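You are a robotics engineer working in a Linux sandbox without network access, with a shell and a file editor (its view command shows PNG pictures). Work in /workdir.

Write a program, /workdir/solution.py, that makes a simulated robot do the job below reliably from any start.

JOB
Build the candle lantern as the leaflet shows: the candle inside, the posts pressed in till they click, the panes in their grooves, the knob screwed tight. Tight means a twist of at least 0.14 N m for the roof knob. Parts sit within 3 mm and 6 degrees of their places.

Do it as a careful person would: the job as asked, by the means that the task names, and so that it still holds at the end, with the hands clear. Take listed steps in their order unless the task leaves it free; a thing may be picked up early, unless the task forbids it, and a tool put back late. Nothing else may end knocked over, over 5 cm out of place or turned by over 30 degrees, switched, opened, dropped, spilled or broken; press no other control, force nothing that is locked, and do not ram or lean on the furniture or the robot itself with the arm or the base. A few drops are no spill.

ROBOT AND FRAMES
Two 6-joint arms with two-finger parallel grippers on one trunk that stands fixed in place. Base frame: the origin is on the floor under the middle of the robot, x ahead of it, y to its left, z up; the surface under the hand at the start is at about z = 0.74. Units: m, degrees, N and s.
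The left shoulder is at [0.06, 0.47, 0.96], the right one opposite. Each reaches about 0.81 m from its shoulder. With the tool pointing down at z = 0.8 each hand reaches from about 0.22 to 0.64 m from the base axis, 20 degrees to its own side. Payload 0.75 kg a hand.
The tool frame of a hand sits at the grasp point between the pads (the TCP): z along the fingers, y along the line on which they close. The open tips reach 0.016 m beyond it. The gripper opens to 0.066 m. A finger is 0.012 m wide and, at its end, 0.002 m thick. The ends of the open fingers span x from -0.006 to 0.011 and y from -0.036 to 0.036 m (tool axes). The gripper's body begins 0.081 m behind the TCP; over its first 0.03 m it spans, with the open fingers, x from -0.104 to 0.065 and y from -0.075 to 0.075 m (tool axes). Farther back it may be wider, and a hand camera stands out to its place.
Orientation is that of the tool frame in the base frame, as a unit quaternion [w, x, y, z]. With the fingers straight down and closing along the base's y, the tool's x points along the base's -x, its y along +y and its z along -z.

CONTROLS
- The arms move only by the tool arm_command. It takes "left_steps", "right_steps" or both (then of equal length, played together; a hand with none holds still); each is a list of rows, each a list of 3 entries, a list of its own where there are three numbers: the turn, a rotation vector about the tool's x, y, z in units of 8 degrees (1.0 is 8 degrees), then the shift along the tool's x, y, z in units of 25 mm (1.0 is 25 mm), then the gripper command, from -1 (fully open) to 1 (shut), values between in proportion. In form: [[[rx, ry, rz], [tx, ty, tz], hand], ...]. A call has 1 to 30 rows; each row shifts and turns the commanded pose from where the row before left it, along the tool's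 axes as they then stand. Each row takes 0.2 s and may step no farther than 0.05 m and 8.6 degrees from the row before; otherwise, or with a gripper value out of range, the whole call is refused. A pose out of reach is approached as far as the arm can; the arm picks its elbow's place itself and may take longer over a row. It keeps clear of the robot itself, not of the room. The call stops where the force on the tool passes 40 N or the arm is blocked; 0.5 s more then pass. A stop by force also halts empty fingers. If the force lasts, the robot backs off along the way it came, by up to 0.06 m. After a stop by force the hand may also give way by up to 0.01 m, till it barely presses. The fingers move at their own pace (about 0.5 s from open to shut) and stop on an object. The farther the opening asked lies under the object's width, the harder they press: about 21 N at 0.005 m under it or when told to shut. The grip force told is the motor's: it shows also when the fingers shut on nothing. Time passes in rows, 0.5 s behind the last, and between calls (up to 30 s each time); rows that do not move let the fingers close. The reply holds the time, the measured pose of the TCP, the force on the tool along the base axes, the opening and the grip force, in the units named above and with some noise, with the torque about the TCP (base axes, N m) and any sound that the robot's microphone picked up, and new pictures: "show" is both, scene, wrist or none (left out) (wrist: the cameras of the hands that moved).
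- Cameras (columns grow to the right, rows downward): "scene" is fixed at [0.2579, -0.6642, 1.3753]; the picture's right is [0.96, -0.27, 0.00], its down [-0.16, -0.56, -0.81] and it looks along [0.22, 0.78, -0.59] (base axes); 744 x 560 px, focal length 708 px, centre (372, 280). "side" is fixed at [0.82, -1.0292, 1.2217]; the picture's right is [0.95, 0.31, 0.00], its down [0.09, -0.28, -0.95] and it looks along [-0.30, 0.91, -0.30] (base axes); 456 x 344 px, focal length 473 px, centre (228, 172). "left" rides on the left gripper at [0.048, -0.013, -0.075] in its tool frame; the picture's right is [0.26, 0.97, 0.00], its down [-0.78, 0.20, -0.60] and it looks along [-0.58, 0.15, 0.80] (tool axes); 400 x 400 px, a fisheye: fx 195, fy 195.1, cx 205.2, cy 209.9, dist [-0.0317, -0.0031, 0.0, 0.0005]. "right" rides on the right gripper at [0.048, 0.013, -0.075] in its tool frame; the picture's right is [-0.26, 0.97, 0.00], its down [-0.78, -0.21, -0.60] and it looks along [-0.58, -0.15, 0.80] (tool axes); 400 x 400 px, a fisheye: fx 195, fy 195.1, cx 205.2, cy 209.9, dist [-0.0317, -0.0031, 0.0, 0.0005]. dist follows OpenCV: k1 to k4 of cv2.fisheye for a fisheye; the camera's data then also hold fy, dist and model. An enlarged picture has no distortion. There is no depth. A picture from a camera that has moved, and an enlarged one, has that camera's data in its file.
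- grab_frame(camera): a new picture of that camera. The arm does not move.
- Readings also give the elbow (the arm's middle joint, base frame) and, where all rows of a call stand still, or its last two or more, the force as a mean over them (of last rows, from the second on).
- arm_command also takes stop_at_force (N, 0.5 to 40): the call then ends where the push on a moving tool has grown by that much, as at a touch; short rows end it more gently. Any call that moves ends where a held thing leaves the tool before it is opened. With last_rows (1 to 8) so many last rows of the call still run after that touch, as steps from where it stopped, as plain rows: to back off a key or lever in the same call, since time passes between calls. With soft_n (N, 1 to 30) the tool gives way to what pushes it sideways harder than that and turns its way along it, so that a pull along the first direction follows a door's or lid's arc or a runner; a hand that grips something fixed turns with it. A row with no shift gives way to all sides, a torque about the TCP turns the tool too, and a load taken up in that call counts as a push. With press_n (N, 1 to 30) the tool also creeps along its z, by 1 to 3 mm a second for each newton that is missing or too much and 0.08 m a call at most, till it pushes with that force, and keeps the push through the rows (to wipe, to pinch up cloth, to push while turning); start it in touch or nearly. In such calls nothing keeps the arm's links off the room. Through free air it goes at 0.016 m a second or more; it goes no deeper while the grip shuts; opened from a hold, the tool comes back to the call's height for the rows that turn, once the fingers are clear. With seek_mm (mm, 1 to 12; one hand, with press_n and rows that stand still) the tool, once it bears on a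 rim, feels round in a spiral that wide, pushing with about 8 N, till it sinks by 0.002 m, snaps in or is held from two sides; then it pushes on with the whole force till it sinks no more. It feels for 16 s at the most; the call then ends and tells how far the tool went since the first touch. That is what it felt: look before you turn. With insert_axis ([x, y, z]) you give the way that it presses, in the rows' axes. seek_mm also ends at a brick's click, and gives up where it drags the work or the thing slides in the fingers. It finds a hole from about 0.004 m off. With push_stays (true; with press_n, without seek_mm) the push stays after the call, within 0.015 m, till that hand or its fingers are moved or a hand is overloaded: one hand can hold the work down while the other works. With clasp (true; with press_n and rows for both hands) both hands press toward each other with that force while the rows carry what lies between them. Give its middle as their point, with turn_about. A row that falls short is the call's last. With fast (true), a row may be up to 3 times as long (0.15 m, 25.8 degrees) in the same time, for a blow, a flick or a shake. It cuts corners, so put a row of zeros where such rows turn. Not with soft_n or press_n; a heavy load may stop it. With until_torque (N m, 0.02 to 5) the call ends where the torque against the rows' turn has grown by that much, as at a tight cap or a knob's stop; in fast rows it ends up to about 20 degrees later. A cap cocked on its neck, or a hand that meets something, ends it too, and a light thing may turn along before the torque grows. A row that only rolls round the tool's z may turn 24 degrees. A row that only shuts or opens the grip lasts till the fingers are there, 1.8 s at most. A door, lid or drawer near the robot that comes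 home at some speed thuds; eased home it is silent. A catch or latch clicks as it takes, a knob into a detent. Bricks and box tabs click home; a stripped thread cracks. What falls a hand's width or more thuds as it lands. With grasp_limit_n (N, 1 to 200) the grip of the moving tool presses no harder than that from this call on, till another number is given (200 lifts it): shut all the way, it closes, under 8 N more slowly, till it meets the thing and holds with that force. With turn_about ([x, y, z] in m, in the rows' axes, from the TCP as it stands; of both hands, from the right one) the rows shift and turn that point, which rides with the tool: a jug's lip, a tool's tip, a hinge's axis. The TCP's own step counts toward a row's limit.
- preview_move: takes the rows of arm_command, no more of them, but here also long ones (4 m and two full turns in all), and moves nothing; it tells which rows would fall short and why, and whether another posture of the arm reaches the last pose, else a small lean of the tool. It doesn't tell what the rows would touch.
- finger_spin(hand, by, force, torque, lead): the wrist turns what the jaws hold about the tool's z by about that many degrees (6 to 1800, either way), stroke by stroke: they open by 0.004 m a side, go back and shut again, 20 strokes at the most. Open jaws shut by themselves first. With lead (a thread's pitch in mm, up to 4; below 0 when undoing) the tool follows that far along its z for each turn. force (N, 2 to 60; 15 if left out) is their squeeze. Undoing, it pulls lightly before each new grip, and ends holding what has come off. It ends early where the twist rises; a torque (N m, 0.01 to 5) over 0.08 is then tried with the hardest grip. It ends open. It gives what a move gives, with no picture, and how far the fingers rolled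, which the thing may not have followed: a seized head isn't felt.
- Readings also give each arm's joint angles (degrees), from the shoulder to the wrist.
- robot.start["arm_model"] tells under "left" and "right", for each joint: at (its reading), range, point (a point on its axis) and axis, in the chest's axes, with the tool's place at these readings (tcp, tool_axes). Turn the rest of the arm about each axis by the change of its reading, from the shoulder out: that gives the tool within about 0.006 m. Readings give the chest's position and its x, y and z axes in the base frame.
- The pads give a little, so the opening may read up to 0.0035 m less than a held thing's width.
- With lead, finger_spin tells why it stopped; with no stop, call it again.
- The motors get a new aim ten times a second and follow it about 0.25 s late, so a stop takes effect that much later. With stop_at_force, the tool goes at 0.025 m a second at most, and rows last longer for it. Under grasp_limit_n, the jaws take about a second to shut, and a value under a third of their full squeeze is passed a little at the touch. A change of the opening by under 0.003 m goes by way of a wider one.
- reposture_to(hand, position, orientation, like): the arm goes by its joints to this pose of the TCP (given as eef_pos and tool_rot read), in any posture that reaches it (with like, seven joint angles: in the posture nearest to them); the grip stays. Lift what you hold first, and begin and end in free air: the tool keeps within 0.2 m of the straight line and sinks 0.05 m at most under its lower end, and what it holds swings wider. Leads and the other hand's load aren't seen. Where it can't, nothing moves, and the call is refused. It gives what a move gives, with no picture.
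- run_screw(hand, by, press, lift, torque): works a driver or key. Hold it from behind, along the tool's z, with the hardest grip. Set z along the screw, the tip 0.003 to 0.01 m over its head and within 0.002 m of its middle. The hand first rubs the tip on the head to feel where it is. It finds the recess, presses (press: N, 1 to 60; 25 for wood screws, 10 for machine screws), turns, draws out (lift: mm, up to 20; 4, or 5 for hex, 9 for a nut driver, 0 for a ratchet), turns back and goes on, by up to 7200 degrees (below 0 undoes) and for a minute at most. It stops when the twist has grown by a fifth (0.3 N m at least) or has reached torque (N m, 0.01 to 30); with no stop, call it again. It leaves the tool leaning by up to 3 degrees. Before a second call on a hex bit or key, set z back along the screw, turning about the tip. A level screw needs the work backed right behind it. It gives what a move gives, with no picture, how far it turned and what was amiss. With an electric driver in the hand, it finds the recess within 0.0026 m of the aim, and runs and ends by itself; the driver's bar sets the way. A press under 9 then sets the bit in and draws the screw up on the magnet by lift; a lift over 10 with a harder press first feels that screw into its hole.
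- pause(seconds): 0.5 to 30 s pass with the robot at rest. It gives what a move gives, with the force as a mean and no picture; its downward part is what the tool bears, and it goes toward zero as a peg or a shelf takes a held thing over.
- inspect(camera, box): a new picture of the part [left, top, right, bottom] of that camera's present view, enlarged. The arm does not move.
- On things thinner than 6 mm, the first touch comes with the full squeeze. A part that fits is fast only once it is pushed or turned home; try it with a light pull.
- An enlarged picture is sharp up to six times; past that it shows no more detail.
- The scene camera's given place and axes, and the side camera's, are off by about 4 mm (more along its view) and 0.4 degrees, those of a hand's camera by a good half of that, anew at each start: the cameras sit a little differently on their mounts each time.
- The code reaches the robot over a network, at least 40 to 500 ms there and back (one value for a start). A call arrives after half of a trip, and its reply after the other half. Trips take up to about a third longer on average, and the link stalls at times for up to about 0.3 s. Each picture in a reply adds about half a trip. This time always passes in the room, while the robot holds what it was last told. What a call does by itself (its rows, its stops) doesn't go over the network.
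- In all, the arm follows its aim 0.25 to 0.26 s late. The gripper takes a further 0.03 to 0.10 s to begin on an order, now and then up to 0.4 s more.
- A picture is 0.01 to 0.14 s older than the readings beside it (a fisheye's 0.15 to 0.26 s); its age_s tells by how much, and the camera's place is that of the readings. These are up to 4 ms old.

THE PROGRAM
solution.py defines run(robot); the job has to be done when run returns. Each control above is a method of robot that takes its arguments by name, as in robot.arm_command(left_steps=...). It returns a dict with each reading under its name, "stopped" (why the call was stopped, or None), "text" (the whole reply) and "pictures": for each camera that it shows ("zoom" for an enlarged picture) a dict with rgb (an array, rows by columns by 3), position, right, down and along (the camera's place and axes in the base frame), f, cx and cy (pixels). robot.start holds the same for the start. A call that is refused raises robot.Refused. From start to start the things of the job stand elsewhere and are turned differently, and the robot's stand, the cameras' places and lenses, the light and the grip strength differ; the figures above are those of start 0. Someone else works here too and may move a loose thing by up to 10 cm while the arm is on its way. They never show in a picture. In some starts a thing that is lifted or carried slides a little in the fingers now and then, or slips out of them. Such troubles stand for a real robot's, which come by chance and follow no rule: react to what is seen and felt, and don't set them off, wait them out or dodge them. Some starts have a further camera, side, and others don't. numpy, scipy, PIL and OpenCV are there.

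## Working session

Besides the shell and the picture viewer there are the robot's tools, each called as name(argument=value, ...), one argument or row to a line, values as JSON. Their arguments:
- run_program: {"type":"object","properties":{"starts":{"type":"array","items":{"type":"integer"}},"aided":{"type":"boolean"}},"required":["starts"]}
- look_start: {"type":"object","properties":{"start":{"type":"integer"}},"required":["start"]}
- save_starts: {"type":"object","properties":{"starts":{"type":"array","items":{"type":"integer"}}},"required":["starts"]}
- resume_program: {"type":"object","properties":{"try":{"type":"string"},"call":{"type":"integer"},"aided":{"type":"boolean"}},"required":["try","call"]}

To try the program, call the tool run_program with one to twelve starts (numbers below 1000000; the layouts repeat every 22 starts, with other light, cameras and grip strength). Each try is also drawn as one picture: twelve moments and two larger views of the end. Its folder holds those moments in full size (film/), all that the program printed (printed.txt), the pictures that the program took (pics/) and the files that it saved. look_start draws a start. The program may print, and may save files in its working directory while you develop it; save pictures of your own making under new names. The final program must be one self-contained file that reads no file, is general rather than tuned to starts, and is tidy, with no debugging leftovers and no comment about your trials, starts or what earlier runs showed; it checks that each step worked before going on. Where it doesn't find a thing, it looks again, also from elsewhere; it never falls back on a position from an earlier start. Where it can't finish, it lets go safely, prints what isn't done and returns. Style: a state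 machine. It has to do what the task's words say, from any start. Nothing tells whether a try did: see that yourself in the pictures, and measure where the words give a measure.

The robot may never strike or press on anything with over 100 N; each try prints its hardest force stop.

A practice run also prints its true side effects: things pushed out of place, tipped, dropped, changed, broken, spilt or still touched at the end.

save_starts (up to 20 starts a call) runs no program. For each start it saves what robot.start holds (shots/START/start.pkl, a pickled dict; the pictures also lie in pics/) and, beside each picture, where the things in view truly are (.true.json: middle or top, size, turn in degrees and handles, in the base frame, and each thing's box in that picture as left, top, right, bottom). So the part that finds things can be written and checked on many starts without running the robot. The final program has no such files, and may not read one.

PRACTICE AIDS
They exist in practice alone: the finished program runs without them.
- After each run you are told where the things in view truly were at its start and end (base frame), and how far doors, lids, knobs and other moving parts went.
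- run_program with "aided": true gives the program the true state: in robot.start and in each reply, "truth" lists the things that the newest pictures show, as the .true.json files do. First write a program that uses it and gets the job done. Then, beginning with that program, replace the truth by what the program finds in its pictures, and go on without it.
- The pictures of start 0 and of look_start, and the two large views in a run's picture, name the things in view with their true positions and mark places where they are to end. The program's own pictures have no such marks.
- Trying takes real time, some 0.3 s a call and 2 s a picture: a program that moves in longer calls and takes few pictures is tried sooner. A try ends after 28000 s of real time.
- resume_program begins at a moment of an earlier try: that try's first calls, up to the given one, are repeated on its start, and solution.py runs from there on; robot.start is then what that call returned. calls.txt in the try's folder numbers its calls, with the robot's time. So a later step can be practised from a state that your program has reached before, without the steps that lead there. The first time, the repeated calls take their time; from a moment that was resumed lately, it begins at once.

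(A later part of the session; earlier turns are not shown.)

run_program(
  starts=[233,240,241,243,245,247,248,249,251,252,253,254],
)

```text
start 233: the program ran to its end; ended at 1174 s after 536 calls; force stops 0; side effects: none; picture: runs/049_start233/film.png
truly, at the start (base frame, m): lantern base middle [0.526, 0.1, 0.752], turned 8.0 degrees; candle socket middle [0.289, -0.032, 0.748], turned -90.0 degrees; red pillar candle middle [0.299, -0.135, 0.771], turned -65.0 degrees; amber glass pane middle [0.436, 0.263, 0.796], turned -86.0 degrees; amber glass pane middle [0.479, 0.266, 0.796], turned -86.0 degrees; amber glass pane middle [0.519, 0.269, 0.796], turned -86.0 degrees; amber glass pane middle [0.556, 0.272, 0.796], turned -86.0 degrees; top frame middle [0.401, -0.107, 0.746], turned -93.0 degrees; lantern roof middle [0.574, -0.124, 0.772], turned -79.0 degrees; lantern post middle [0.303, 0.257, 0.809], turned -90.0 degrees; lantern post middle [0.304, 0.197, 0.809], turned -90.0 degrees; lantern post middle [0.363, 0.257, 0.809], turned -90.0 degrees; lantern post middle [0.364, 0.197, 0.809], turned -90.0 degrees; roof knob middle [0.405, 0.093, 0.751], turned 65.0 degrees; pane rack middle [0.498, 0.268, 0.752], turned -86.0 degrees; post rack middle [0.333, 0.227, 0.75], turned -90.0 degrees
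truly, at the end (base frame, m): lantern base middle [0.392, 0.073, 0.752], turned 9.0 degrees; candle socket middle [0.392, 0.072, 0.768], turned -42.0 degrees; red pillar candle middle [0.392, 0.071, 0.794], turned -124.0 degrees; amber glass pane middle [0.398, 0.029, 0.814], turned 9.0 degrees; amber glass pane middle [0.436, 0.08, 0.814], turned -81.0 degrees; amber glass pane middle [0.348, 0.066, 0.814], turned -81.0 degrees; amber glass pane middle [0.385, 0.116, 0.814], turned 10.0 degrees; top frame middle [0.391, 0.073, 0.872], turned -171.0 degrees; lantern roof middle [0.391, 0.072, 0.903], turned -81.0 degrees; lantern post middle [0.442, 0.036, 0.814], turned -171.0 degrees; lantern post middle [0.355, 0.022, 0.814], turned -81.0 degrees; lantern post middle [0.428, 0.123, 0.814], turned -171.0 degrees; lantern post middle [0.341, 0.109, 0.814], turned -171.0 degrees; roof knob middle [0.391, 0.072, 0.938], turned -25.0 degrees; blue t-shirt middle [0.478, -0.75, 0.742], its own corners (two of the hem, then the upper outer ends) [[0.247, -0.917, 0.742], [0.247, -0.584, 0.742], [0.593, -0.498, 0.743], [0.593, -1.002, 0.743]], the middle of its top edge [0.681, -0.75, 0.742], 100% lying open; post rack middle [0.332, 0.229, 0.75], turned -90.0 degrees
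END filled 13 calls 536 t 1174.0 cpu 88

start 240: the program ran to its end; ended at 1328 s after 617 calls; force stops 0; side effects: none; picture: runs/049_start240/film.png
truly, at the start (base frame, m): lantern base middle [0.497, 0.022, 0.752], turned 105.0 degrees; candle socket middle [0.346, -0.041, 0.748], turned 33.0 degrees; red pillar candle middle [0.356, 0.037, 0.771], turned 129.0 degrees; amber glass pane middle [0.488, 0.193, 0.796], turned -82.0 degrees; amber glass pane middle [0.531, 0.199, 0.796], turned -82.0 degrees; amber glass pane middle [0.57, 0.205, 0.796], turned -82.0 degrees; amber glass pane middle [0.607, 0.21, 0.796], turned -82.0 degrees; top frame middle [0.409, -0.184, 0.746], turned 35.0 degrees; lantern roof middle [0.587, -0.158, 0.772], turned -48.0 degrees; lantern post middle [0.323, 0.203, 0.809], turned -93.0 degrees; lantern post middle [0.32, 0.143, 0.809], turned -93.0 degrees; lantern post middle [0.383, 0.201, 0.809], turned -93.0 degrees; lantern post middle [0.38, 0.141, 0.809], turned -93.0 degrees; roof knob middle [0.614, 0.0, 0.751], turned 70.0 degrees; post rack middle [0.352, 0.172, 0.75], turned -93.0 degrees; pane rack middle [0.549, 0.201, 0.752], turned -82.0 degrees
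truly, at the end (base frame, m): lantern base middle [0.335, 0.014, 0.752], turned 85.0 degrees; candle socket middle [0.336, 0.014, 0.768], turned -34.0 degrees; red pillar candle middle [0.336, 0.013, 0.794], turned 35.0 degrees; amber glass pane middle [0.331, -0.03, 0.814], turned -5.0 degrees; amber glass pane middle [0.38, 0.01, 0.814], turned -95.0 degrees; amber glass pane middle [0.292, 0.018, 0.814], turned -95.0 degrees; amber glass pane middle [0.339, 0.057, 0.814], turned -5.0 degrees; top frame middle [0.335, 0.015, 0.872], turned 85.0 degrees; lantern roof middle [0.334, 0.015, 0.903], turned -6.0 degrees; lantern post middle [0.375, -0.033, 0.814], turned 175.0 degrees; lantern post middle [0.288, -0.026, 0.814], turned 175.0 degrees; lantern post middle [0.383, 0.054, 0.814], turned -95.0 degrees; lantern post middle [0.295, 0.062, 0.814], turned 175.0 degrees; roof knob middle [0.334, 0.015, 0.938], turned -167.0 degrees; blue t-shirt middle [0.528, -0.8, 0.742], its own corners (two of the hem, then the upper outer ends) [[0.297, -0.967, 0.742], [0.297, -0.634, 0.742], [0.643, -0.548, 0.743], [0.643, -1.052, 0.743]], the middle of its top edge [0.731, -0.8, 0.742], 100% lying open; post rack middle [0.349, 0.175, 0.75], turned -92.0 degrees
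fetch: the socket is not where it was
END filled 13 calls 617 t 1328.2 cpu 109

start 241: the program ran to its end; ended at 1421 s after 686 calls; force stops 0; side effects: none; picture: runs/049_start241/film.png
truly, at the start (base frame, m): lantern base middle [0.633, -0.087, 0.752], turned 166.0 degrees; candle socket middle [0.424, 0.13, 0.748], turned 162.0 degrees; red pillar candle middle [0.332, 0.039, 0.771], turned 107.0 degrees; amber glass pane middle [0.529, 0.279, 0.796], turned -98.0 degrees; amber glass pane middle [0.571, 0.273, 0.796], turned -98.0 degrees; amber glass pane middle [0.611, 0.267, 0.796], turned -98.0 degrees; amber glass pane middle [0.648, 0.262, 0.796], turned -98.0 degrees; top frame middle [0.455, -0.115, 0.746], turned -9.0 degrees; lantern roof middle [0.58, 0.095, 0.772], turned -111.0 degrees; lantern post middle [0.402, 0.311, 0.809], turned -116.0 degrees; lantern post middle [0.376, 0.257, 0.809], turned -116.0 degrees; lantern post middle [0.456, 0.285, 0.809], turned -116.0 degrees; lantern post middle [0.429, 0.231, 0.809], turned -116.0 degrees; roof knob middle [0.704, 0.235, 0.751], turned -3.0 degrees; post rack middle [0.416, 0.271, 0.75], turned -116.0 degrees; pane rack middle [0.59, 0.27, 0.752], turned -98.0 degrees
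truly, at the end (base frame, m): lantern base middle [0.387, 0.062, 0.752], turned 178.0 degrees; candle socket middle [0.388, 0.062, 0.768], turned -49.0 degrees; red pillar candle middle [0.388, 0.062, 0.794], turned 103.0 degrees; amber glass pane middle [0.385, 0.019, 0.814], turned -2.0 degrees; amber glass pane middle [0.432, 0.06, 0.814], turned -92.0 degrees; amber glass pane middle [0.344, 0.064, 0.814], turned -92.0 degrees; amber glass pane middle [0.389, 0.106, 0.814], turned -2.0 degrees; top frame middle [0.387, 0.063, 0.872], turned 88.0 degrees; lantern roof middle [0.386, 0.063, 0.903], turned 177.0 degrees; lantern post middle [0.43, 0.016, 0.814], turned 177.0 degrees; lantern post middle [0.342, 0.02, 0.814], turned 178.0 degrees; lantern post middle [0.433, 0.104, 0.814], turned -92.0 degrees; lantern post middle [0.345, 0.108, 0.814], turned 178.0 degrees; roof knob middle [0.386, 0.063, 0.938], turned 49.0 degrees; post rack middle [0.412, 0.274, 0.75], turned -116.0 degrees; blue t-shirt middle [0.578, -0.75, 0.742], its own corners (two of the hem, then the upper outer ends) [[0.347, -0.917, 0.742], [0.347, -0.584, 0.742], [0.693, -0.498, 0.743], [0.693, -1.002, 0.743]], the middle of its top edge [0.781, -0.75, 0.742], 100% lying open
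drag: the base did not follow
END filled 13 calls 686 t 1420.8 cpu 101

start 243: the program ran to its end; ended at 1316 s after 588 calls; force stops 0; side effects: none; picture: runs/049_start243/film.png
truly, at the start (base frame, m): lantern base middle [0.493, 0.012, 0.752], turned -91.0 degrees; candle socket middle [0.364, -0.02, 0.748], turned -167.0 degrees; red pillar candle middle [0.356, -0.191, 0.771], turned 20.0 degrees; amber glass pane middle [0.48, 0.235, 0.796], turned -71.0 degrees; amber glass pane middle [0.521, 0.249, 0.796], turned -71.0 degrees; amber glass pane middle [0.558, 0.262, 0.796], turned -71.0 degrees; amber glass pane middle [0.594, 0.274, 0.796], turned -71.0 degrees; top frame middle [0.461, -0.156, 0.746], turned 84.0 degrees; lantern roof middle [0.597, -0.14, 0.772], turned -90.0 degrees; lantern post middle [0.308, 0.21, 0.809], turned -81.0 degrees; lantern post middle [0.318, 0.151, 0.809], turned -81.0 degrees; lantern post middle [0.368, 0.219, 0.809], turned -81.0 degrees; lantern post middle [0.377, 0.16, 0.809], turned -81.0 degrees; roof knob middle [0.65, -0.036, 0.751], turned -57.0 degrees; post rack middle [0.343, 0.185, 0.75], turned -81.0 degrees; pane rack middle [0.538, 0.255, 0.752], turned -71.0 degrees
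truly, at the end (base frame, m): lantern base middle [0.341, 0.037, 0.752], turned -90.0 degrees; candle socket middle [0.341, 0.038, 0.768], turned -174.0 degrees; red pillar candle middle [0.342, 0.038, 0.794], turned -12.0 degrees; amber glass pane middle [0.342, -0.008, 0.814], turned 0.0 degrees; amber glass pane middle [0.385, 0.038, 0.814], turned -90.0 degrees; amber glass pane middle [0.297, 0.037, 0.814], turned -90.0 degrees; amber glass pane middle [0.341, 0.08, 0.814], turned 0.0 degrees; top frame middle [0.341, 0.037, 0.872], turned 90.0 degrees; lantern roof middle [0.34, 0.038, 0.903], turned -90.0 degrees; lantern post middle [0.385, -0.007, 0.814], turned -90.0 degrees; lantern post middle [0.385, 0.081, 0.814], turned -90.0 degrees; lantern post middle [0.297, -0.007, 0.814], turned -90.0 degrees; lantern post middle [0.297, 0.081, 0.814], turned -90.0 degrees; roof knob middle [0.34, 0.038, 0.938], turned 27.0 degrees; blue t-shirt middle [0.529, -0.8, 0.742], its own corners (two of the hem, then the upper outer ends) [[0.297, -0.966, 0.742], [0.297, -0.633, 0.742], [0.643, -0.547, 0.743], [0.644, -1.052, 0.743]], the middle of its top edge [0.731, -0.8, 0.742], 100% lying open; post rack middle [0.338, 0.19, 0.75], turned -80.0 degrees
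retry: post 1
END filled 13 calls 588 t 1315.5 cpu 101

start 245: the program ran to its end; ended at 1897 s after 907 calls; force stops 0; side effects: none; picture: runs/049_start245/film.png
truly, at the start (base frame, m): lantern base middle [0.49, 0.087, 0.752], turned -96.0 degrees; candle socket middle [0.306, 0.026, 0.748], turned -148.0 degrees; red pillar candle middle [0.324, -0.076, 0.771], turned 53.0 degrees; amber glass pane middle [0.48, 0.233, 0.796], turned -82.0 degrees; amber glass pane middle [0.522, 0.238, 0.796], turned -82.0 degrees; amber glass pane middle [0.562, 0.243, 0.796], turned -82.0 degrees; amber glass pane middle [0.599, 0.248, 0.796], turned -82.0 degrees; top frame middle [0.445, -0.108, 0.746], turned -105.0 degrees; lantern roof middle [0.593, -0.096, 0.772], turned -86.0 degrees; lantern post middle [0.31, 0.228, 0.809], turned -99.0 degrees; lantern post middle [0.301, 0.169, 0.809], turned -99.0 degrees; lantern post middle [0.37, 0.219, 0.809], turned -99.0 degrees; lantern post middle [0.36, 0.16, 0.809], turned -99.0 degrees; roof knob middle [0.598, 0.023, 0.751], turned -2.0 degrees; post rack middle [0.335, 0.194, 0.75], turned -99.0 degrees; pane rack middle [0.541, 0.241, 0.752], turned -82.0 degrees
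truly, at the end (base frame, m): lantern base middle [0.348, 0.06, 0.752], turned -101.0 degrees; candle socket middle [0.347, 0.06, 0.768], turned -168.0 degrees; red pillar candle middle [0.348, 0.061, 0.794], turned 116.0 degrees; amber glass pane middle [0.34, 0.017, 0.814], turned -11.0 degrees; amber glass pane middle [0.392, 0.052, 0.814], turned -102.0 degrees; amber glass pane middle [0.515, 0.32, 0.758], turned 167.0 degrees; amber glass pane middle [0.357, 0.103, 0.814], turned -11.0 degrees; top frame middle [0.348, 0.061, 0.872], turned 169.0 degrees; lantern roof middle [0.347, 0.062, 0.903], turned -101.0 degrees; lantern post middle [0.383, 0.009, 0.814], turned 169.0 degrees; lantern post middle [0.296, 0.026, 0.814], turned 169.0 degrees; lantern post middle [0.4, 0.095, 0.814], turned -101.0 degrees; lantern post middle [0.314, 0.112, 0.814], turned 169.0 degrees; roof knob middle [0.347, 0.062, 0.938], turned 89.0 degrees; blue t-shirt middle [0.528, -0.75, 0.742], its own corners (two of the hem, then the upper outer ends) [[0.297, -0.917, 0.742], [0.297, -0.584, 0.742], [0.643, -0.498, 0.743], [0.643, -1.002, 0.743]], the middle of its top edge [0.731, -0.75, 0.742], 100% lying open; post rack middle [0.333, 0.196, 0.75], turned -100.0 degrees
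fetch: the fingers missed the pane
fetch: the fingers missed the pane
decide: no way found to go on with the pane
carry: the right arm stopped in row 9 (right hand): the held thing left the tool
END filled 13 calls 907 t 1897.4 cpu 152

start 247: the program ran to its end; ended at 1220 s after 557 calls; force stops 0; side effects: none; picture: runs/049_start247/film.png
truly, at the start (base frame, m): lantern base middle [0.505, 0.04, 0.752], turned -151.0 degrees; candle socket middle [0.314, 0.104, 0.748], turned 56.0 degrees; red pillar candle middle [0.34, -0.104, 0.771], turned 91.0 degrees; amber glass pane middle [0.502, 0.232, 0.796], turned -104.0 degrees; amber glass pane middle [0.543, 0.221, 0.796], turned -104.0 degrees; amber glass pane middle [0.582, 0.211, 0.796], turned -104.0 degrees; amber glass pane middle [0.618, 0.202, 0.796], turned -104.0 degrees; top frame middle [0.445, -0.162, 0.746], turned -100.0 degrees; lantern roof middle [0.599, -0.193, 0.772], turned -86.0 degrees; lantern post middle [0.301, 0.251, 0.809], turned -98.0 degrees; lantern post middle [0.293, 0.192, 0.809], turned -98.0 degrees; lantern post middle [0.361, 0.243, 0.809], turned -98.0 degrees; lantern post middle [0.353, 0.184, 0.809], turned -98.0 degrees; roof knob middle [0.355, -0.025, 0.751], turned 180.0 degrees; post rack middle [0.327, 0.218, 0.75], turned -98.0 degrees; pane rack middle [0.561, 0.217, 0.752], turned -104.0 degrees
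truly, at the end (base frame, m): lantern base middle [0.437, 0.088, 0.752], turned 167.0 degrees; candle socket middle [0.437, 0.089, 0.768], turned 4.0 degrees; red pillar candle middle [0.437, 0.089, 0.794], turned -177.0 degrees; amber glass pane middle [0.48, 0.079, 0.814], turned -103.0 degrees; amber glass pane middle [0.428, 0.046, 0.814], turned -13.0 degrees; amber glass pane middle [0.448, 0.131, 0.814], turned -13.0 degrees; amber glass pane middle [0.394, 0.099, 0.814], turned -103.0 degrees; top frame middle [0.437, 0.089, 0.872], turned -103.0 degrees; lantern roof middle [0.436, 0.09, 0.903], turned -103.0 degrees; lantern post middle [0.471, 0.036, 0.814], turned -103.0 degrees; lantern post middle [0.49, 0.122, 0.814], turned -103.0 degrees; lantern post middle [0.385, 0.055, 0.814], turned -103.0 degrees; lantern post middle [0.404, 0.141, 0.814], turned -103.0 degrees; roof knob middle [0.436, 0.09, 0.938], turned 32.0 degrees; post rack middle [0.326, 0.219, 0.75], turned -98.0 degrees; blue t-shirt middle [0.529, -0.8, 0.742], its own corners (two of the hem, then the upper outer ends) [[0.297, -0.966, 0.742], [0.297, -0.633, 0.742], [0.643, -0.547, 0.743], [0.644, -1.052, 0.743]], the middle of its top edge [0.731, -0.8, 0.742], 100% lying open
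fetch: the roof is not where it was
END filled 13 calls 557 t 1219.8 cpu 111

start 248: the program ran to its end; ended at 1204 s after 594 calls; force stops 0; side effects: none; picture: runs/049_start248/film.png
truly, at the start (base frame, m): lantern base middle [0.494, 0.035, 0.752], turned -107.0 degrees; candle socket middle [0.35, 0.016, 0.748], turned 13.0 degrees; red pillar candle middle [0.328, -0.055, 0.771], turned 171.0 degrees; amber glass pane middle [0.534, 0.21, 0.796], turned -97.0 degrees; amber glass pane middle [0.577, 0.205, 0.796], turned -97.0 degrees; amber glass pane middle [0.617, 0.2, 0.796], turned -97.0 degrees; amber glass pane middle [0.653, 0.196, 0.796], turned -97.0 degrees; top frame middle [0.448, -0.139, 0.746], turned -81.0 degrees; lantern roof middle [0.595, -0.132, 0.772], turned -94.0 degrees; lantern post middle [0.296, 0.173, 0.809], turned -87.0 degrees; lantern post middle [0.299, 0.113, 0.809], turned -87.0 degrees; lantern post middle [0.356, 0.176, 0.809], turned -87.0 degrees; lantern post middle [0.359, 0.116, 0.809], turned -87.0 degrees; roof knob middle [0.572, -0.235, 0.751], turned -74.0 degrees; post rack middle [0.327, 0.145, 0.75], turned -87.0 degrees; pane rack middle [0.595, 0.203, 0.752], turned -97.0 degrees
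truly, at the end (base frame, m): lantern base middle [0.429, 0.084, 0.752], turned -105.0 degrees; candle socket middle [0.43, 0.083, 0.768], turned 0.0 degrees; red pillar candle middle [0.43, 0.082, 0.794], turned -137.0 degrees; amber glass pane middle [0.473, 0.073, 0.814], turned -105.0 degrees; amber glass pane middle [0.419, 0.041, 0.814], turned -14.0 degrees; amber glass pane middle [0.441, 0.126, 0.814], turned -15.0 degrees; amber glass pane middle [0.388, 0.095, 0.814], turned -105.0 degrees; top frame middle [0.429, 0.084, 0.872], turned -105.0 degrees; lantern roof middle [0.429, 0.085, 0.903], turned -16.0 degrees; lantern post middle [0.461, 0.03, 0.814], turned -14.0 degrees; lantern post middle [0.376, 0.052, 0.814], turned -14.0 degrees; lantern post middle [0.483, 0.115, 0.814], turned -105.0 degrees; lantern post middle [0.398, 0.137, 0.814], turned -14.0 degrees; roof knob middle [0.429, 0.085, 0.938], turned -172.0 degrees; blue t-shirt middle [0.529, -0.8, 0.742], its own corners (two of the hem, then the upper outer ends) [[0.297, -0.966, 0.742], [0.297, -0.633, 0.742], [0.643, -0.547, 0.743], [0.644, -1.052, 0.743]], the middle of its top edge [0.731, -0.8, 0.742], 100% lying open; post rack middle [0.3, 0.16, 0.75], turned -92.0 degrees
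END filled 13 calls 594 t 1204.4 cpu 97

start 249: the program ran to its end; ended at 1426 s after 620 calls; force stops 0; side effects: none; picture: runs/049_start249/film.png
truly, at the start (base frame, m): lantern base middle [0.405, -0.007, 0.752], turned 4.0 degrees; candle socket middle [0.285, -0.062, 0.748], turned 171.0 degrees; red pillar candle middle [0.309, -0.195, 0.771], turned 155.0 degrees; amber glass pane middle [0.536, 0.175, 0.796], turned -92.0 degrees; amber glass pane middle [0.579, 0.174, 0.796], turned -92.0 degrees; amber glass pane middle [0.619, 0.173, 0.796], turned -92.0 degrees; amber glass pane middle [0.656, 0.172, 0.796], turned -92.0 degrees; top frame middle [0.447, -0.195, 0.746], turned -175.0 degrees; lantern roof middle [0.606, -0.075, 0.772], turned 71.0 degrees; lantern post middle [0.353, 0.205, 0.809], turned -125.0 degrees; lantern post middle [0.319, 0.156, 0.809], turned -125.0 degrees; lantern post middle [0.402, 0.171, 0.809], turned -125.0 degrees; lantern post middle [0.368, 0.122, 0.809], turned -125.0 degrees; roof knob middle [0.61, 0.077, 0.751], turned -123.0 degrees; post rack middle [0.36, 0.163, 0.75], turned -125.0 degrees; pane rack middle [0.597, 0.174, 0.752], turned -92.0 degrees
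truly, at the end (base frame, m): lantern base middle [0.328, -0.013, 0.752], turned -15.0 degrees; candle socket middle [0.328, -0.013, 0.768], turned 141.0 degrees; red pillar candle middle [0.328, -0.012, 0.794], turned -180.0 degrees; amber glass pane middle [0.317, -0.056, 0.814], turned -15.0 degrees; amber glass pane middle [0.37, -0.024, 0.814], turned -105.0 degrees; amber glass pane middle [0.285, -0.001, 0.814], turned -105.0 degrees; amber glass pane middle [0.34, 0.029, 0.814], turned -15.0 degrees; top frame middle [0.327, -0.014, 0.872], turned -105.0 degrees; lantern roof middle [0.327, -0.014, 0.903], turned 75.0 degrees; lantern post middle [0.359, -0.067, 0.814], turned -105.0 degrees; lantern post middle [0.274, -0.044, 0.814], turned 165.0 degrees; lantern post middle [0.382, 0.018, 0.814], turned -105.0 degrees; lantern post middle [0.297, 0.041, 0.814], turned -105.0 degrees; roof knob middle [0.327, -0.014, 0.938], turned -23.0 degrees; blue t-shirt middle [0.529, -0.8, 0.742], its own corners (two of the hem, then the upper outer ends) [[0.297, -0.966, 0.742], [0.297, -0.633, 0.742], [0.643, -0.547, 0.743], [0.644, -1.052, 0.743]], the middle of its top edge [0.731, -0.8, 0.742], 100% lying open; post rack middle [0.357, 0.167, 0.75], turned -124.0 degrees
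END filled 13 calls 620 t 1425.8 cpu 100

start 251: the program ran to its end; ended at 1186 s after 596 calls; force stops 0; side effects: none; picture: runs/049_start251/film.png
truly, at the start (base frame, m): lantern base middle [0.559, 0.034, 0.752], turned -102.0 degrees; candle socket middle [0.405, 0.002, 0.748], turned -180.0 degrees; red pillar candle middle [0.36, 0.232, 0.771], turned 172.0 degrees; amber glass pane middle [0.502, 0.212, 0.796], turned -93.0 degrees; amber glass pane middle [0.545, 0.21, 0.796], turned -93.0 degrees; amber glass pane middle [0.585, 0.208, 0.796], turned -93.0 degrees; amber glass pane middle [0.622, 0.205, 0.796], turned -93.0 degrees; top frame middle [0.477, -0.181, 0.746], turned -88.0 degrees; lantern roof middle [0.61, -0.164, 0.772], turned 91.0 degrees; lantern post middle [0.38, 0.149, 0.809], turned -93.0 degrees; lantern post middle [0.377, 0.089, 0.809], turned -93.0 degrees; lantern post middle [0.44, 0.146, 0.809], turned -93.0 degrees; lantern post middle [0.437, 0.086, 0.809], turned -93.0 degrees; roof knob middle [0.357, -0.204, 0.751], turned 133.0 degrees; post rack middle [0.408, 0.117, 0.75], turned -93.0 degrees; pane rack middle [0.563, 0.209, 0.752], turned -93.0 degrees
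truly, at the end (base frame, m): lantern base middle [0.324, -0.006, 0.752], turned -102.0 degrees; candle socket middle [0.324, -0.007, 0.768], turned -126.0 degrees; red pillar candle middle [0.324, -0.007, 0.794], turned -159.0 degrees; amber glass pane middle [0.315, -0.049, 0.814], turned -12.0 degrees; amber glass pane middle [0.366, -0.015, 0.814], turned -102.0 degrees; amber glass pane middle [0.28, 0.004, 0.814], turned -102.0 degrees; amber glass pane middle [0.333, 0.036, 0.814], turned -12.0 degrees; top frame middle [0.323, -0.007, 0.872], turned -12.0 degrees; lantern roof middle [0.323, -0.007, 0.903], turned 78.0 degrees; lantern post middle [0.357, -0.058, 0.814], turned -102.0 degrees; lantern post middle [0.376, 0.028, 0.814], turned -12.0 degrees; lantern post middle [0.271, -0.04, 0.814], turned 168.0 degrees; lantern post middle [0.29, 0.046, 0.814], turned -102.0 degrees; roof knob middle [0.323, -0.007, 0.938], turned -57.0 degrees; blue t-shirt middle [0.528, -0.8, 0.742], its own corners (two of the hem, then the upper outer ends) [[0.297, -0.967, 0.742], [0.297, -0.634, 0.742], [0.643, -0.548, 0.743], [0.643, -1.052, 0.743]], the middle of its top edge [0.731, -0.8, 0.742], 100% lying open; folded blue t-shirt middle [0.462, -0.395, 0.771], turned -89.0 degrees
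retry: frame 1
END filled 13 calls 596 t 1185.9 cpu 94

start 252: the program ran to its end; ended at 1219 s after 623 calls; force stops 0; side effects: none; picture: runs/049_start252/film.png
truly, at the start (base frame, m): lantern base middle [0.573, 0.035, 0.752], turned 176.0 degrees; candle socket middle [0.429, 0.078, 0.748], turned 54.0 degrees; red pillar candle middle [0.353, 0.055, 0.771], turned 30.0 degrees; amber glass pane middle [0.513, 0.257, 0.796], turned -109.0 degrees; amber glass pane middle [0.553, 0.243, 0.796], turned -109.0 degrees; amber glass pane middle [0.591, 0.23, 0.796], turned -109.0 degrees; amber glass pane middle [0.627, 0.218, 0.796], turned -109.0 degrees; top frame middle [0.346, -0.083, 0.746], turned -77.0 degrees; lantern roof middle [0.605, -0.116, 0.772], turned -93.0 degrees; lantern post middle [0.303, 0.226, 0.809], turned -87.0 degrees; lantern post middle [0.306, 0.166, 0.809], turned -87.0 degrees; lantern post middle [0.363, 0.23, 0.809], turned -87.0 degrees; lantern post middle [0.366, 0.17, 0.809], turned -87.0 degrees; roof knob middle [0.331, -0.24, 0.751], turned -142.0 degrees; post rack middle [0.334, 0.198, 0.75], turned -87.0 degrees; pane rack middle [0.571, 0.237, 0.752], turned -109.0 degrees
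truly, at the end (base frame, m): lantern base middle [0.396, 0.08, 0.752], turned -171.0 degrees; candle socket middle [0.396, 0.08, 0.768], turned 50.0 degrees; red pillar candle middle [0.396, 0.08, 0.794], turned 35.0 degrees; amber glass pane middle [0.404, 0.036, 0.814], turned 9.0 degrees; amber glass pane middle [0.44, 0.087, 0.814], turned -81.0 degrees; amber glass pane middle [0.353, 0.073, 0.814], turned -81.0 degrees; amber glass pane middle [0.389, 0.123, 0.814], turned 9.0 degrees; top frame middle [0.396, 0.08, 0.872], turned 9.0 degrees; lantern roof middle [0.396, 0.08, 0.903], turned -82.0 degrees; lantern post middle [0.446, 0.044, 0.814], turned -171.0 degrees; lantern post middle [0.36, 0.029, 0.814], turned -171.0 degrees; lantern post middle [0.432, 0.13, 0.814], turned -171.0 degrees; lantern post middle [0.345, 0.116, 0.814], turned -171.0 degrees; roof knob middle [0.396, 0.08, 0.938], turned -116.0 degrees; post rack middle [0.337, 0.23, 0.75], turned -94.0 degrees; blue t-shirt middle [0.529, -0.8, 0.742], its own corners (two of the hem, then the upper outer ends) [[0.297, -0.966, 0.742], [0.297, -0.633, 0.742], [0.643, -0.547, 0.743], [0.644, -1.052, 0.743]], the middle of its top edge [0.731, -0.8, 0.742], 100% lying open
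retry: socket 1
END filled 13 calls 623 t 1218.8 cpu 95

start 253: the program ran to its end; ended at 1017 s after 539 calls; force stops 0; side effects: none; picture: runs/049_start253/film.png
truly, at the start (base frame, m): lantern base middle [0.497, 0.036, 0.752], turned 17.0 degrees; candle socket middle [0.289, 0.06, 0.748], turned -154.0 degrees; red pillar candle middle [0.343, -0.07, 0.771], turned -114.0 degrees; amber glass pane middle [0.475, 0.251, 0.796], turned -109.0 degrees; amber glass pane middle [0.515, 0.237, 0.796], turned -109.0 degrees; amber glass pane middle [0.553, 0.224, 0.796], turned -109.0 degrees; amber glass pane middle [0.588, 0.212, 0.796], turned -109.0 degrees; top frame middle [0.445, -0.157, 0.746], turned -86.0 degrees; lantern roof middle [0.585, -0.137, 0.772], turned -86.0 degrees; lantern post middle [0.32, 0.267, 0.809], turned -109.0 degrees; lantern post middle [0.301, 0.211, 0.809], turned -109.0 degrees; lantern post middle [0.377, 0.248, 0.809], turned -109.0 degrees; lantern post middle [0.357, 0.191, 0.809], turned -109.0 degrees; roof knob middle [0.621, 0.056, 0.751], turned 113.0 degrees; pane rack middle [0.533, 0.231, 0.752], turned -109.0 degrees; post rack middle [0.339, 0.229, 0.75], turned -109.0 degrees
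truly, at the end (base frame, m): lantern base middle [0.406, 0.076, 0.752], turned 16.0 degrees; candle socket middle [0.406, 0.076, 0.768], turned -109.0 degrees; red pillar candle middle [0.406, 0.076, 0.794], turned -85.0 degrees; amber glass pane middle [0.418, 0.034, 0.814], turned 16.0 degrees; amber glass pane middle [0.448, 0.089, 0.814], turned -74.0 degrees; amber glass pane middle [0.364, 0.064, 0.814], turned -74.0 degrees; top frame middle [0.406, 0.076, 0.872], turned -165.0 degrees; lantern roof middle [0.406, 0.076, 0.903], turned -75.0 degrees; lantern post middle [0.46, 0.046, 0.814], turned -164.0 degrees; lantern post middle [0.376, 0.022, 0.814], turned -164.0 degrees; lantern post middle [0.436, 0.131, 0.814], turned -165.0 degrees; lantern post middle [0.351, 0.107, 0.814], turned -164.0 degrees; roof knob middle [0.406, 0.076, 0.938], turned -121.0 degrees; post rack middle [0.336, 0.231, 0.75], turned -109.0 degrees; blue t-shirt middle [0.529, -0.8, 0.742], its own corners (two of the hem, then the upper outer ends) [[0.297, -0.966, 0.742], [0.297, -0.633, 0.742], [0.643, -0.547, 0.743], [0.644, -1.052, 0.743]], the middle of its top edge [0.731, -0.8, 0.742], 100% lying open; pane rack middle [0.534, 0.231, 0.752], turned -109.0 degrees
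retry: post 1
END filled 13 calls 539 t 1016.6 cpu 90

start 254: the program ran to its end; ended at 1173 s after 566 calls; force stops 0; side effects: none; picture: runs/049_start254/film.png
truly, at the start (base frame, m): lantern base middle [0.502, 0.026, 0.752], turned -136.0 degrees; candle socket middle [0.316, -0.088, 0.748], turned 98.0 degrees; red pillar candle middle [0.339, -0.019, 0.771], turned -60.0 degrees; amber glass pane middle [0.469, 0.241, 0.796], turned -97.0 degrees; amber glass pane middle [0.511, 0.236, 0.796], turned -97.0 degrees; amber glass pane middle [0.551, 0.231, 0.796], turned -97.0 degrees; amber glass pane middle [0.588, 0.227, 0.796], turned -97.0 degrees; top frame middle [0.391, -0.199, 0.746], turned 81.0 degrees; lantern roof middle [0.589, -0.167, 0.772], turned -88.0 degrees; lantern post middle [0.322, 0.239, 0.809], turned -72.0 degrees; lantern post middle [0.34, 0.182, 0.809], turned -72.0 degrees; lantern post middle [0.379, 0.257, 0.809], turned -72.0 degrees; lantern post middle [0.398, 0.2, 0.809], turned -72.0 degrees; roof knob middle [0.631, 0.109, 0.751], turned 47.0 degrees; post rack middle [0.36, 0.22, 0.75], turned -72.0 degrees; pane rack middle [0.53, 0.234, 0.752], turned -97.0 degrees
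truly, at the end (base frame, m): lantern base middle [0.415, 0.095, 0.752], turned -168.0 degrees; candle socket middle [0.415, 0.094, 0.768], turned 40.0 degrees; red pillar candle middle [0.416, 0.094, 0.794], turned -54.0 degrees; amber glass pane middle [0.424, 0.051, 0.814], turned 12.0 degrees; amber glass pane middle [0.458, 0.104, 0.814], turned -78.0 degrees; amber glass pane middle [0.372, 0.085, 0.814], turned -77.0 degrees; amber glass pane middle [0.405, 0.137, 0.814], turned 12.0 degrees; top frame middle [0.415, 0.095, 0.872], turned -168.0 degrees; lantern roof middle [0.415, 0.095, 0.903], turned -79.0 degrees; lantern post middle [0.467, 0.061, 0.814], turned -77.0 degrees; lantern post middle [0.448, 0.147, 0.814], turned -78.0 degrees; lantern post middle [0.381, 0.042, 0.814], turned -78.0 degrees; lantern post middle [0.362, 0.128, 0.814], turned -77.0 degrees; roof knob middle [0.415, 0.095, 0.938], turned 143.0 degrees; post rack middle [0.355, 0.223, 0.75], turned -72.0 degrees; blue t-shirt middle [0.528, -0.8, 0.742], its own corners (two of the hem, then the upper outer ends) [[0.297, -0.967, 0.742], [0.297, -0.634, 0.742], [0.643, -0.548, 0.743], [0.643, -1.052, 0.743]], the middle of its top edge [0.731, -0.8, 0.742], 100% lying open
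retry: post 1
retry: frame 1
END filled 13 calls 566 t 1173.0 cpu 91
```

```bash
cd /workdir; grep -n "plan pane" runs/049_start245/log.txt | cut -c1-170; n=$(grep -n "plan pane" runs/049_start245/log.txt | sed -n 3p | cut -d: -f1); sed -n "$n,\$p" runs/049_start245/log.txt | grep -v "settle\|review\|other" | cut -c1-170 | head -150
```

```text
265:  plan pane seat 0.81 left [484.1 229.5 820.0] yaw 0.0 lean [0. 0.] -> [352.7 8.0 838.0] yaw 0.0 lean [0. 0.]
300:  plan pane seat 0.88 left [522.9 235.0 820.0] yaw 0.0 lean [0. 0.] -> [399.5 45.1 838.0] yaw 0.0 lean [0. 0.]
337:  plan pane seat 0.92 left [562.7 240.6 820.0] yaw 0.0 lean [0. 0.] -> [312.1 55.5 838.0] yaw 0.0 lean [0. 0.]
505:  plan pane seat 0.25 left [573.4 221.8 832.6] yaw -106.6 lean [ -1.  -12.3] -> [311.6 45.9 850.0] yaw -96.8 lean [-1.2 -9.9]
524:  plan pane seat 0.54 left [307.3 52.0 840.1] yaw 42.6 lean [-1.7  0.9] -> [312.9 54.7 838.0] yaw 0.0 lean [0. 0.]
543:  plan pane seat 0.52 left [298.0 56.4 843.1] yaw -165.0 lean [-5.2 -6. ] -> [311.5 46.0 842.0] yaw -96.7 lean [-1.2 -9.9]
562:  plan pane seat 0.51 right [305.0 66.3 840.3] yaw 166.7 lean [-7.5 11.1] -> [312.8 58.2 838.0] yaw 83.2 lean [1.2 9.9]
581:  plan pane seat 0.65 left [603.8 244.7 820.0] yaw -82.5 lean [ 1.3 -9.9] -> [312.6 55.0 838.0] yaw -96.7 lean [-1.2 -9.9]
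626:  plan pane seat 0.06 left [310.5 54.3 850.5] yaw -160.6 lean [-14.  -18.2] -> [371.8 94.1 849.9] yaw -6.7 lean [19.5 -2.3]
  plan pane seat 0.92 left [562.7 240.6 820.0] yaw 0.0 lean [0. 0.] -> [312.1 55.5 838.0] yaw 0.0 lean [0. 0.]
  track pane rack 0.97 0.6 248 [-0.61 -0.28  0.47] [-0.01  0.01  0.12]
  pinch pane miss [ 0.7 -0.7  1.9] opening 2.0
  hold 0.72 0.51 95 [ 0.65 -0.77  0.34] [ 0.01 -0.21  0.04] 2.0
   slid? 0.8 0.58 [12.21 -1.18 -5.21] [ 0.28 -2.58  0.04]
-- carry #331 t=694.5
  easiest 1 (np.float64(0.5717362415228954), 0)
-- align #333 t=704.6
  track base 0.89 0.55 1621 [-0.52 -0.29  0.27] [-0.07 -0.    0.01]
  hold 0.69 0.41 150 [-0.01  0.22  1.11] [-0.85 -0.41  0.04] 2.0
   slid? 0.81 0.61 [ 4.34  0.55 -7.43] [ 0.08  5.92 -0.42]
  easiest 1 (np.float64(0.48773033556995066), 0)
  track base 0.91 0.59 1578 [ 0.1  -0.23  0.27] [-0.11 -0.02  0.01]
  hold 0.52 0.27 222 [-0.26  0.4  -0.34] [ 0.11 -0.14 -0.18] 2.0
   slid? 0.69 0.54 [7.72 0.07 1.12] [-0.15  5.9  -0.23]
  easiest 1 None
  easiest 4 None
  easiest 2 (np.float64(0.4625682147001094), 1)
-- carry #340 t=711.4
-- align #342 t=727.2
  track pane rack 0.98 0.67 360 [1.22 2.08 0.53] [-0.03  0.    0.25]
  hold 0.48 0.32 214 [-0.23 -0.6   0.56] [-0.81 -0.6  -0.12] 2.0
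   slid? 0.61 0.64 [ 7.79 -1.12 16.91] [ 0.65  2.53 -0.73]
  easiest 1 (np.float64(0.8540662631317301), 0)
  track pane rack 0.96 0.67 327 [-0.27 -0.07  0.38] [-0.03  0.01 -0.07]
  hold 0.54 0.38 258 [ 0.28  0.54 -0.46] [ 0.15  0.28 -0.08] 2.0
   slid? 0.57 0.64 [ 3.05  0.22 -9.34] [ 0.07  5.01 -0.68]
  aligned 0.58 [-0.31  0.31 -0.01] off [ 0.35  0.27 24.01] [0.05 0.05 0.09]
-- insert #352 t=740.8
  lower 0.0 push None: [ 2.22  6.31 15.1 ] [ 1.11 -0.69 -0.23] [-2.3  0.7  6. ] 2.3
  lower 0.0 push 5: [ 5.63  4.91 13.61] [ 1.66 -0.49 -0.44] [-1.3 -0.3 19. ] 2.0
  lower -5.0 push 5: [ 7.94  5.34 13.3 ] [ 2.03 -0.76 -0.63] [ 1.9 -2.9 22.1] 2.0
retry: pane 1
-- align #356 t=752.5
  track pane rack 0.97 0.65 354 [ 0.04 -1.16  0.41] [-0.02  0.02 -0.04]
  hold 0.63 0.43 263 [ 0.03  0.82 -0.33] [ 0.38  0.17 -0.01] 2.0
   slid? 0.7 0.67 [ 3.98 -0.62 -3.41] [-0.43  4.36 -0.09]
  track pane rack 0.92 0.67 340 [-0.29  0.18  0.47] [ 0.03  0.01 -0.01]
  hold 0.46 0.34 253 [ 0.35  1.09 -0.36] [-0.11  0.3   0.1 ] 2.0
   slid? 0.57 0.57 [  2.41   0.31 -12.31] [-0.85  1.85  0.47]
  aligned 0.81 [-0.02  0.06 -1.22] off [ 0.07  0.02 25.22] [-0.08  0.02 -0.02]
-- insert #363 t=761.3
  lower 0.0 push None: [ 1.44  5.56 13.53] [ 1.5  -0.11 -0.38] [ 8.1 -4.9 12.9] 2.5
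  lower 0.0 push 5: [ 3.64  4.43 12.93] [ 1.49 -0.42 -0.29] [-8.   2.4 20.1] 2.2
  lower -5.0 push 5: [ 7.45  4.32 12.21] [ 1.67 -0.85 -0.55] [-2.1 -1.3 23.2] 2.2
retry: pane 2
-- align #367 t=772.7
  track pane rack 0.98 0.67 328 [ 0.49 -0.94  0.5 ] [-0.03  0.01 -0.17]
  hold 0.56 0.35 256 [-0.21  0.33 -0.45] [ 0.37  0.15 -0.1 ] 2.2
   slid? 0.68 0.65 [ 5.77 -0.19 -1.87] [ 0.21  5.76 -0.3 ]
  easiest 1 (np.float64(0.6091208432057883), 0)
  track pane rack 0.99 0.66 356 [ 0.15 -0.19  0.36] [-0.01  0.02  0.07]
  hold 0.43 0.34 266 [-0.48  0.38  0.09] [-0.54 -0.01  0.08] 2.2
   slid? 0.56 0.63 [ 1.63 -0.4  -7.11] [-0.71  4.32 -0.08]
  aligned 1.32 [-0.39  0.33 -0.04] off [ 1.57  0.27 24.04] [ 0.02  0.03 -0.13]
  track pane rack 0.66 0.61 334 [0.27 0.43 1.27] [ 0.06 -0.03 -0.12]
  hold 0.36 0.39 276 [-1.12  1.12 -0.51] [ 0.14  0.17 -0.16] 2.2
   slid? 0.49 0.63 [ 3.39  0.23 -2.31] [-0.15  4.66 -0.11]
  aligned 0.74 [ 0.11 -0.82 -0.82] off [ 0.37 -0.08 24.82] [ 0.28 -0.12  0.17]
-- insert #387 t=800.5
  lower 0.0 push None: [ 1.19  8.53 23.94] [ 1.89 -0.51 -0.4 ] [-8.3  3.5 23.3] 2.8
  lower 0.0 push 5: [11.88  3.37 14.09] [ 2.06 -0.7  -1.22] [12.8 -8.4 27.2] 1.9
  lower -5.0 push 5: [15.77  2.81 12.65] [ 2.21 -1.03 -1.07] [-5.8 -0.8 26.6] 1.9
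retry: pane 3
-- align #391 t=813.3
  track pane rack 0.98 0.66 333 [0.59 1.4  0.25] [-0.06  0.02  0.49]
  hold 0.5 0.43 275 [-0.9   1.14 -0.27] [-0.51  0.    0.03] 1.9
   slid? 0.56 0.54 [ 0.24  0.38 -5.98] [-0.74 -3.42  0.38]
  track pane rack 0.98 0.66 339 [ 0.06 -0.02  0.53] [-0.02  0.01  0.06]
  hold 0.56 0.4 275 [-0.57  0.33 -0.08] [-0.16  0.    0.02] 1.9
   slid? 0.65 0.67 [ 4.8  -0.48 -2.08] [-0.45  5.05 -0.05]
  easiest 1 (np.float64(0.5734022893695199), 0)
  track pane rack 0.98 0.66 367 [-0.07  0.01  0.56] [ 0.01  0.   -0.03]
  hold 0.44 0.33 326 [ 0.32 -0.34  0.22] [-0.61  0.1   0.72] 1.9
   slid? 0.59 0.62 [ 6.01 -1.08  1.86] [-0.08  5.6  -0.06]
  aligned 1.17 [ 0.16  0.03 -0.34] off [-0.81  0.72 24.34] [-0.05 -0.2  -0.27]
-- insert #403 t=829.1
  lower 0.0 push None: [ 0.61  7.81 22.35] [ 1.82 -0.35 -0.78] [-0.1 -1.2 18. ] 2.5
  lower 0.0 push 5: [ 0.77  7.04 22.05] [ 1.75 -0.11 -0.77] [ 2.1 -4.5 29.9] 2.2
  lower -5.0 push 5: [ 2.71  8.13 21.77] [ 2.4  -0.32 -0.73] [-4.5  0.3 31.8] 2.1
retry: pane 4
-- align #407 t=841.6
  track pane rack 0.77 0.64 365 [-0.16 -1.19  0.3 ] [ 0.02  0.05 -0.21]
  hold 0.47 0.39 323 [-0.42 -0.83 -0.14] [-0.18 -0.01  0.39] 2.4
   slid? 0.52 0.5 [ 8.61 -1.66  3.8 ] [-0.29  5.61  0.56]
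  track pane rack 0.99 0.67 367 [0.43 0.63 0.54] [0.01 0.   0.09]
  hold 0.45 0.39 322 [-0.04  0.06  0.22] [-0.88 -0.14  0.58] 2.4
   slid? 0.56 0.62 [ 6.06 -1.09  2.44] [ 0.2   5.63 -0.12]
  aligned 1.27 [-0.19  0.14 -0.45] off [ 0.17 -1.03 24.45] [ 0.07 -0.14  0.04]
  track pane rack 0.98 0.66 354 [-0.05 -0.07  0.67] [ 0. -0.  0.]
  hold 0.39 0.31 330 [-0.72 -0.13  0.04] [-0.54  0.14  0.91] 2.4
   slid? 0.55 0.62 [ 6.23 -0.98  2.64] [0.07 5.52 0.35]
  aligned 0.2 [-0.22 -0.06 -1.1 ] off [-0.03 -0.97 25.1 ] [ 0.24 -0.43 -0.4 ]
-- insert #416 t=850.9
  lower 0.0 push None: [ 1.23  4.15 24.22] [ 1.59 -0.11 -0.74] [-13.1   6.5  18.5] 2.3
  lower 0.0 push 5: [ 4.19  4.38 23.7 ] [ 2.07 -0.17 -0.76] [-13.2   4.9  28.9] 2.2
  lower -5.0 push 5: [11.51  3.13 21.85] [ 2.45 -0.69 -1.08] [-12.3   2.4  29.5] 2.1
retry: pane 5
-- align #420 t=865.7
  track pane rack 0.99 0.67 370 [-0.01 -0.35  0.6 ] [ 0.01  0.   -0.11]
  hold 0.55 0.39 324 [-0.56 -0.73 -0.05] [-0.01  0.21  0.54] 2.1
   slid? 0.6 0.62 [ 6.11 -1.75  3.15] [-0.36  5.06  0.92]
  track pane rack 0.99 0.66 372 [0.04 0.03 0.49] [ 0.01  0.01 -0.02]
  hold 0.57 0.41 323 [-0.64 -0.57 -0.11] [-0.11  0.24  0.52] 2.1
   slid? 0.61 0.52 [ 6.1  -1.61  3.04] [-0.49  5.34  0.85]
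  aligned 0.2 [-0.63  0.42 -0.61] off [ 1.31  1.44 24.61] [ 0.09 -0.07 -0.05]
-- insert #432 t=882.1
  lower 0.0 push None: [-9.35  6.76  4.82] [0.38 0.68 0.7 ] [-6.7  6.1  3.7] 2.1
  lower 0.0 push 5: [-15.79   7.85  -1.68] [-0.19  1.14  1.4 ] [-12.3  10.8   9.9] 2.1
  lower -5.0 push 5: [-14.2    9.52  -2.19] [0.48 0.67 1.2 ] [ 6.6 -0.1  7.5] 2.1
-- release #435 t=890.8
  track pane rack 0.93 0.66 156 [-2.89 -0.73  0.17] [-0.   -0.   -0.47]
  seated 0.38 118 [ 0.22 -2.78  0.36] [-4.85 -0.73  2.67] match 0.5
release: the pane does not sit right
== state 439 recover t=896.8 cpu=120
  seek pane 0.29 972 [  0.97  -0.99 -14.27] [ 3.18 -5.61 -2.78]
  seek pane 0.29 964 [ -1.31   1.42 -14.1 ] [-2.75  5.8  -3.05]
  find pane [(0.31, 'pane rack'), (0.31, 'pane rack')]
recover: not found: pane
== state 458 recover t=939.0 cpu=122
  seek pane 0.4 487 [ 0.56 -0.43 -1.47] [ 4.27 -1.68 -1.59]
  seek pane 0.4 489 [-0.36  0.51 -1.5 ] [-4.2   1.35 -1.42]
  find pane [(0.47, 'pane rack'), (0.47, 'pane rack')]
== state 479 decide t=994.0 cpu=123
-- fetch #479 t=994.0
  plan pane seat 0.25 left [573.4 221.8 832.6] yaw -106.6 lean [ -1.  -12.3] -> [311.6 45.9 850.0] yaw -96.8 lean [-1.2 -9.9]
  track pane rack 0.95 0.6 224 [0.02 0.34 0.13] [-0.   -0.   -0.19]
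  pinch pane miss [-0.9 -0.8  0.5] opening 0.2
fetch: the fingers missed the pane
== state 489 recover t=1018.0 cpu=123
  seek pane 0.3 1076 [ 0.02  2.34 -1.34] [ 2.41  0.7  -2.32]
  seek pane 0.33 401 [ 3.63 -1.02 -4.18] [-0.25 -1.45 -2.57]
  find pane [(0.3, 'pane rack'), (0.4, 'base')]
== state 508 decide t=1056.8 cpu=125
-- fetch #508 t=1056.8
  plan pane seat 0.54 left [307.3 52.0 840.1] yaw 42.6 lean [-1.7  0.9] -> [312.9 54.7 838.0] yaw 0.0 lean [0. 0.]
  track base 0.94 0.63 659 [ 0.85 -0.08  0.08] [-0.05 -0.02  0.03]
  pinch pane miss [0.  0.4 0.8] opening 0.0
fetch: the fingers missed the pane
== state 517 recover t=1081.1 cpu=126
  seek pane 0.23 262 [-1.93 -1.52  0.43] [-0.62  3.56  5.58]
  seek pane 0.28 267 [ 2.84  1.81 -1.73] [ 2.7  -1.18  1.35]
  find pane [(0.39, 'base'), (0.28, 'base')]
== state 537 decide t=1127.3 cpu=127
-- fetch #537 t=1127.3
  plan pane seat 0.52 left [298.0 56.4 843.1] yaw -165.0 lean [-5.2 -6. ] -> [311.5 46.0 842.0] yaw -96.7 lean [-1.2 -9.9]
  track base 0.92 0.63 872 [ 0.61 -0.01  0.13] [-0.04 -0.01 -0.11]
  pinch pane miss [0.2 0.4 3.5] opening 0.1
fetch: the fingers missed the pane
== state 546 recover t=1150.7 cpu=128
```

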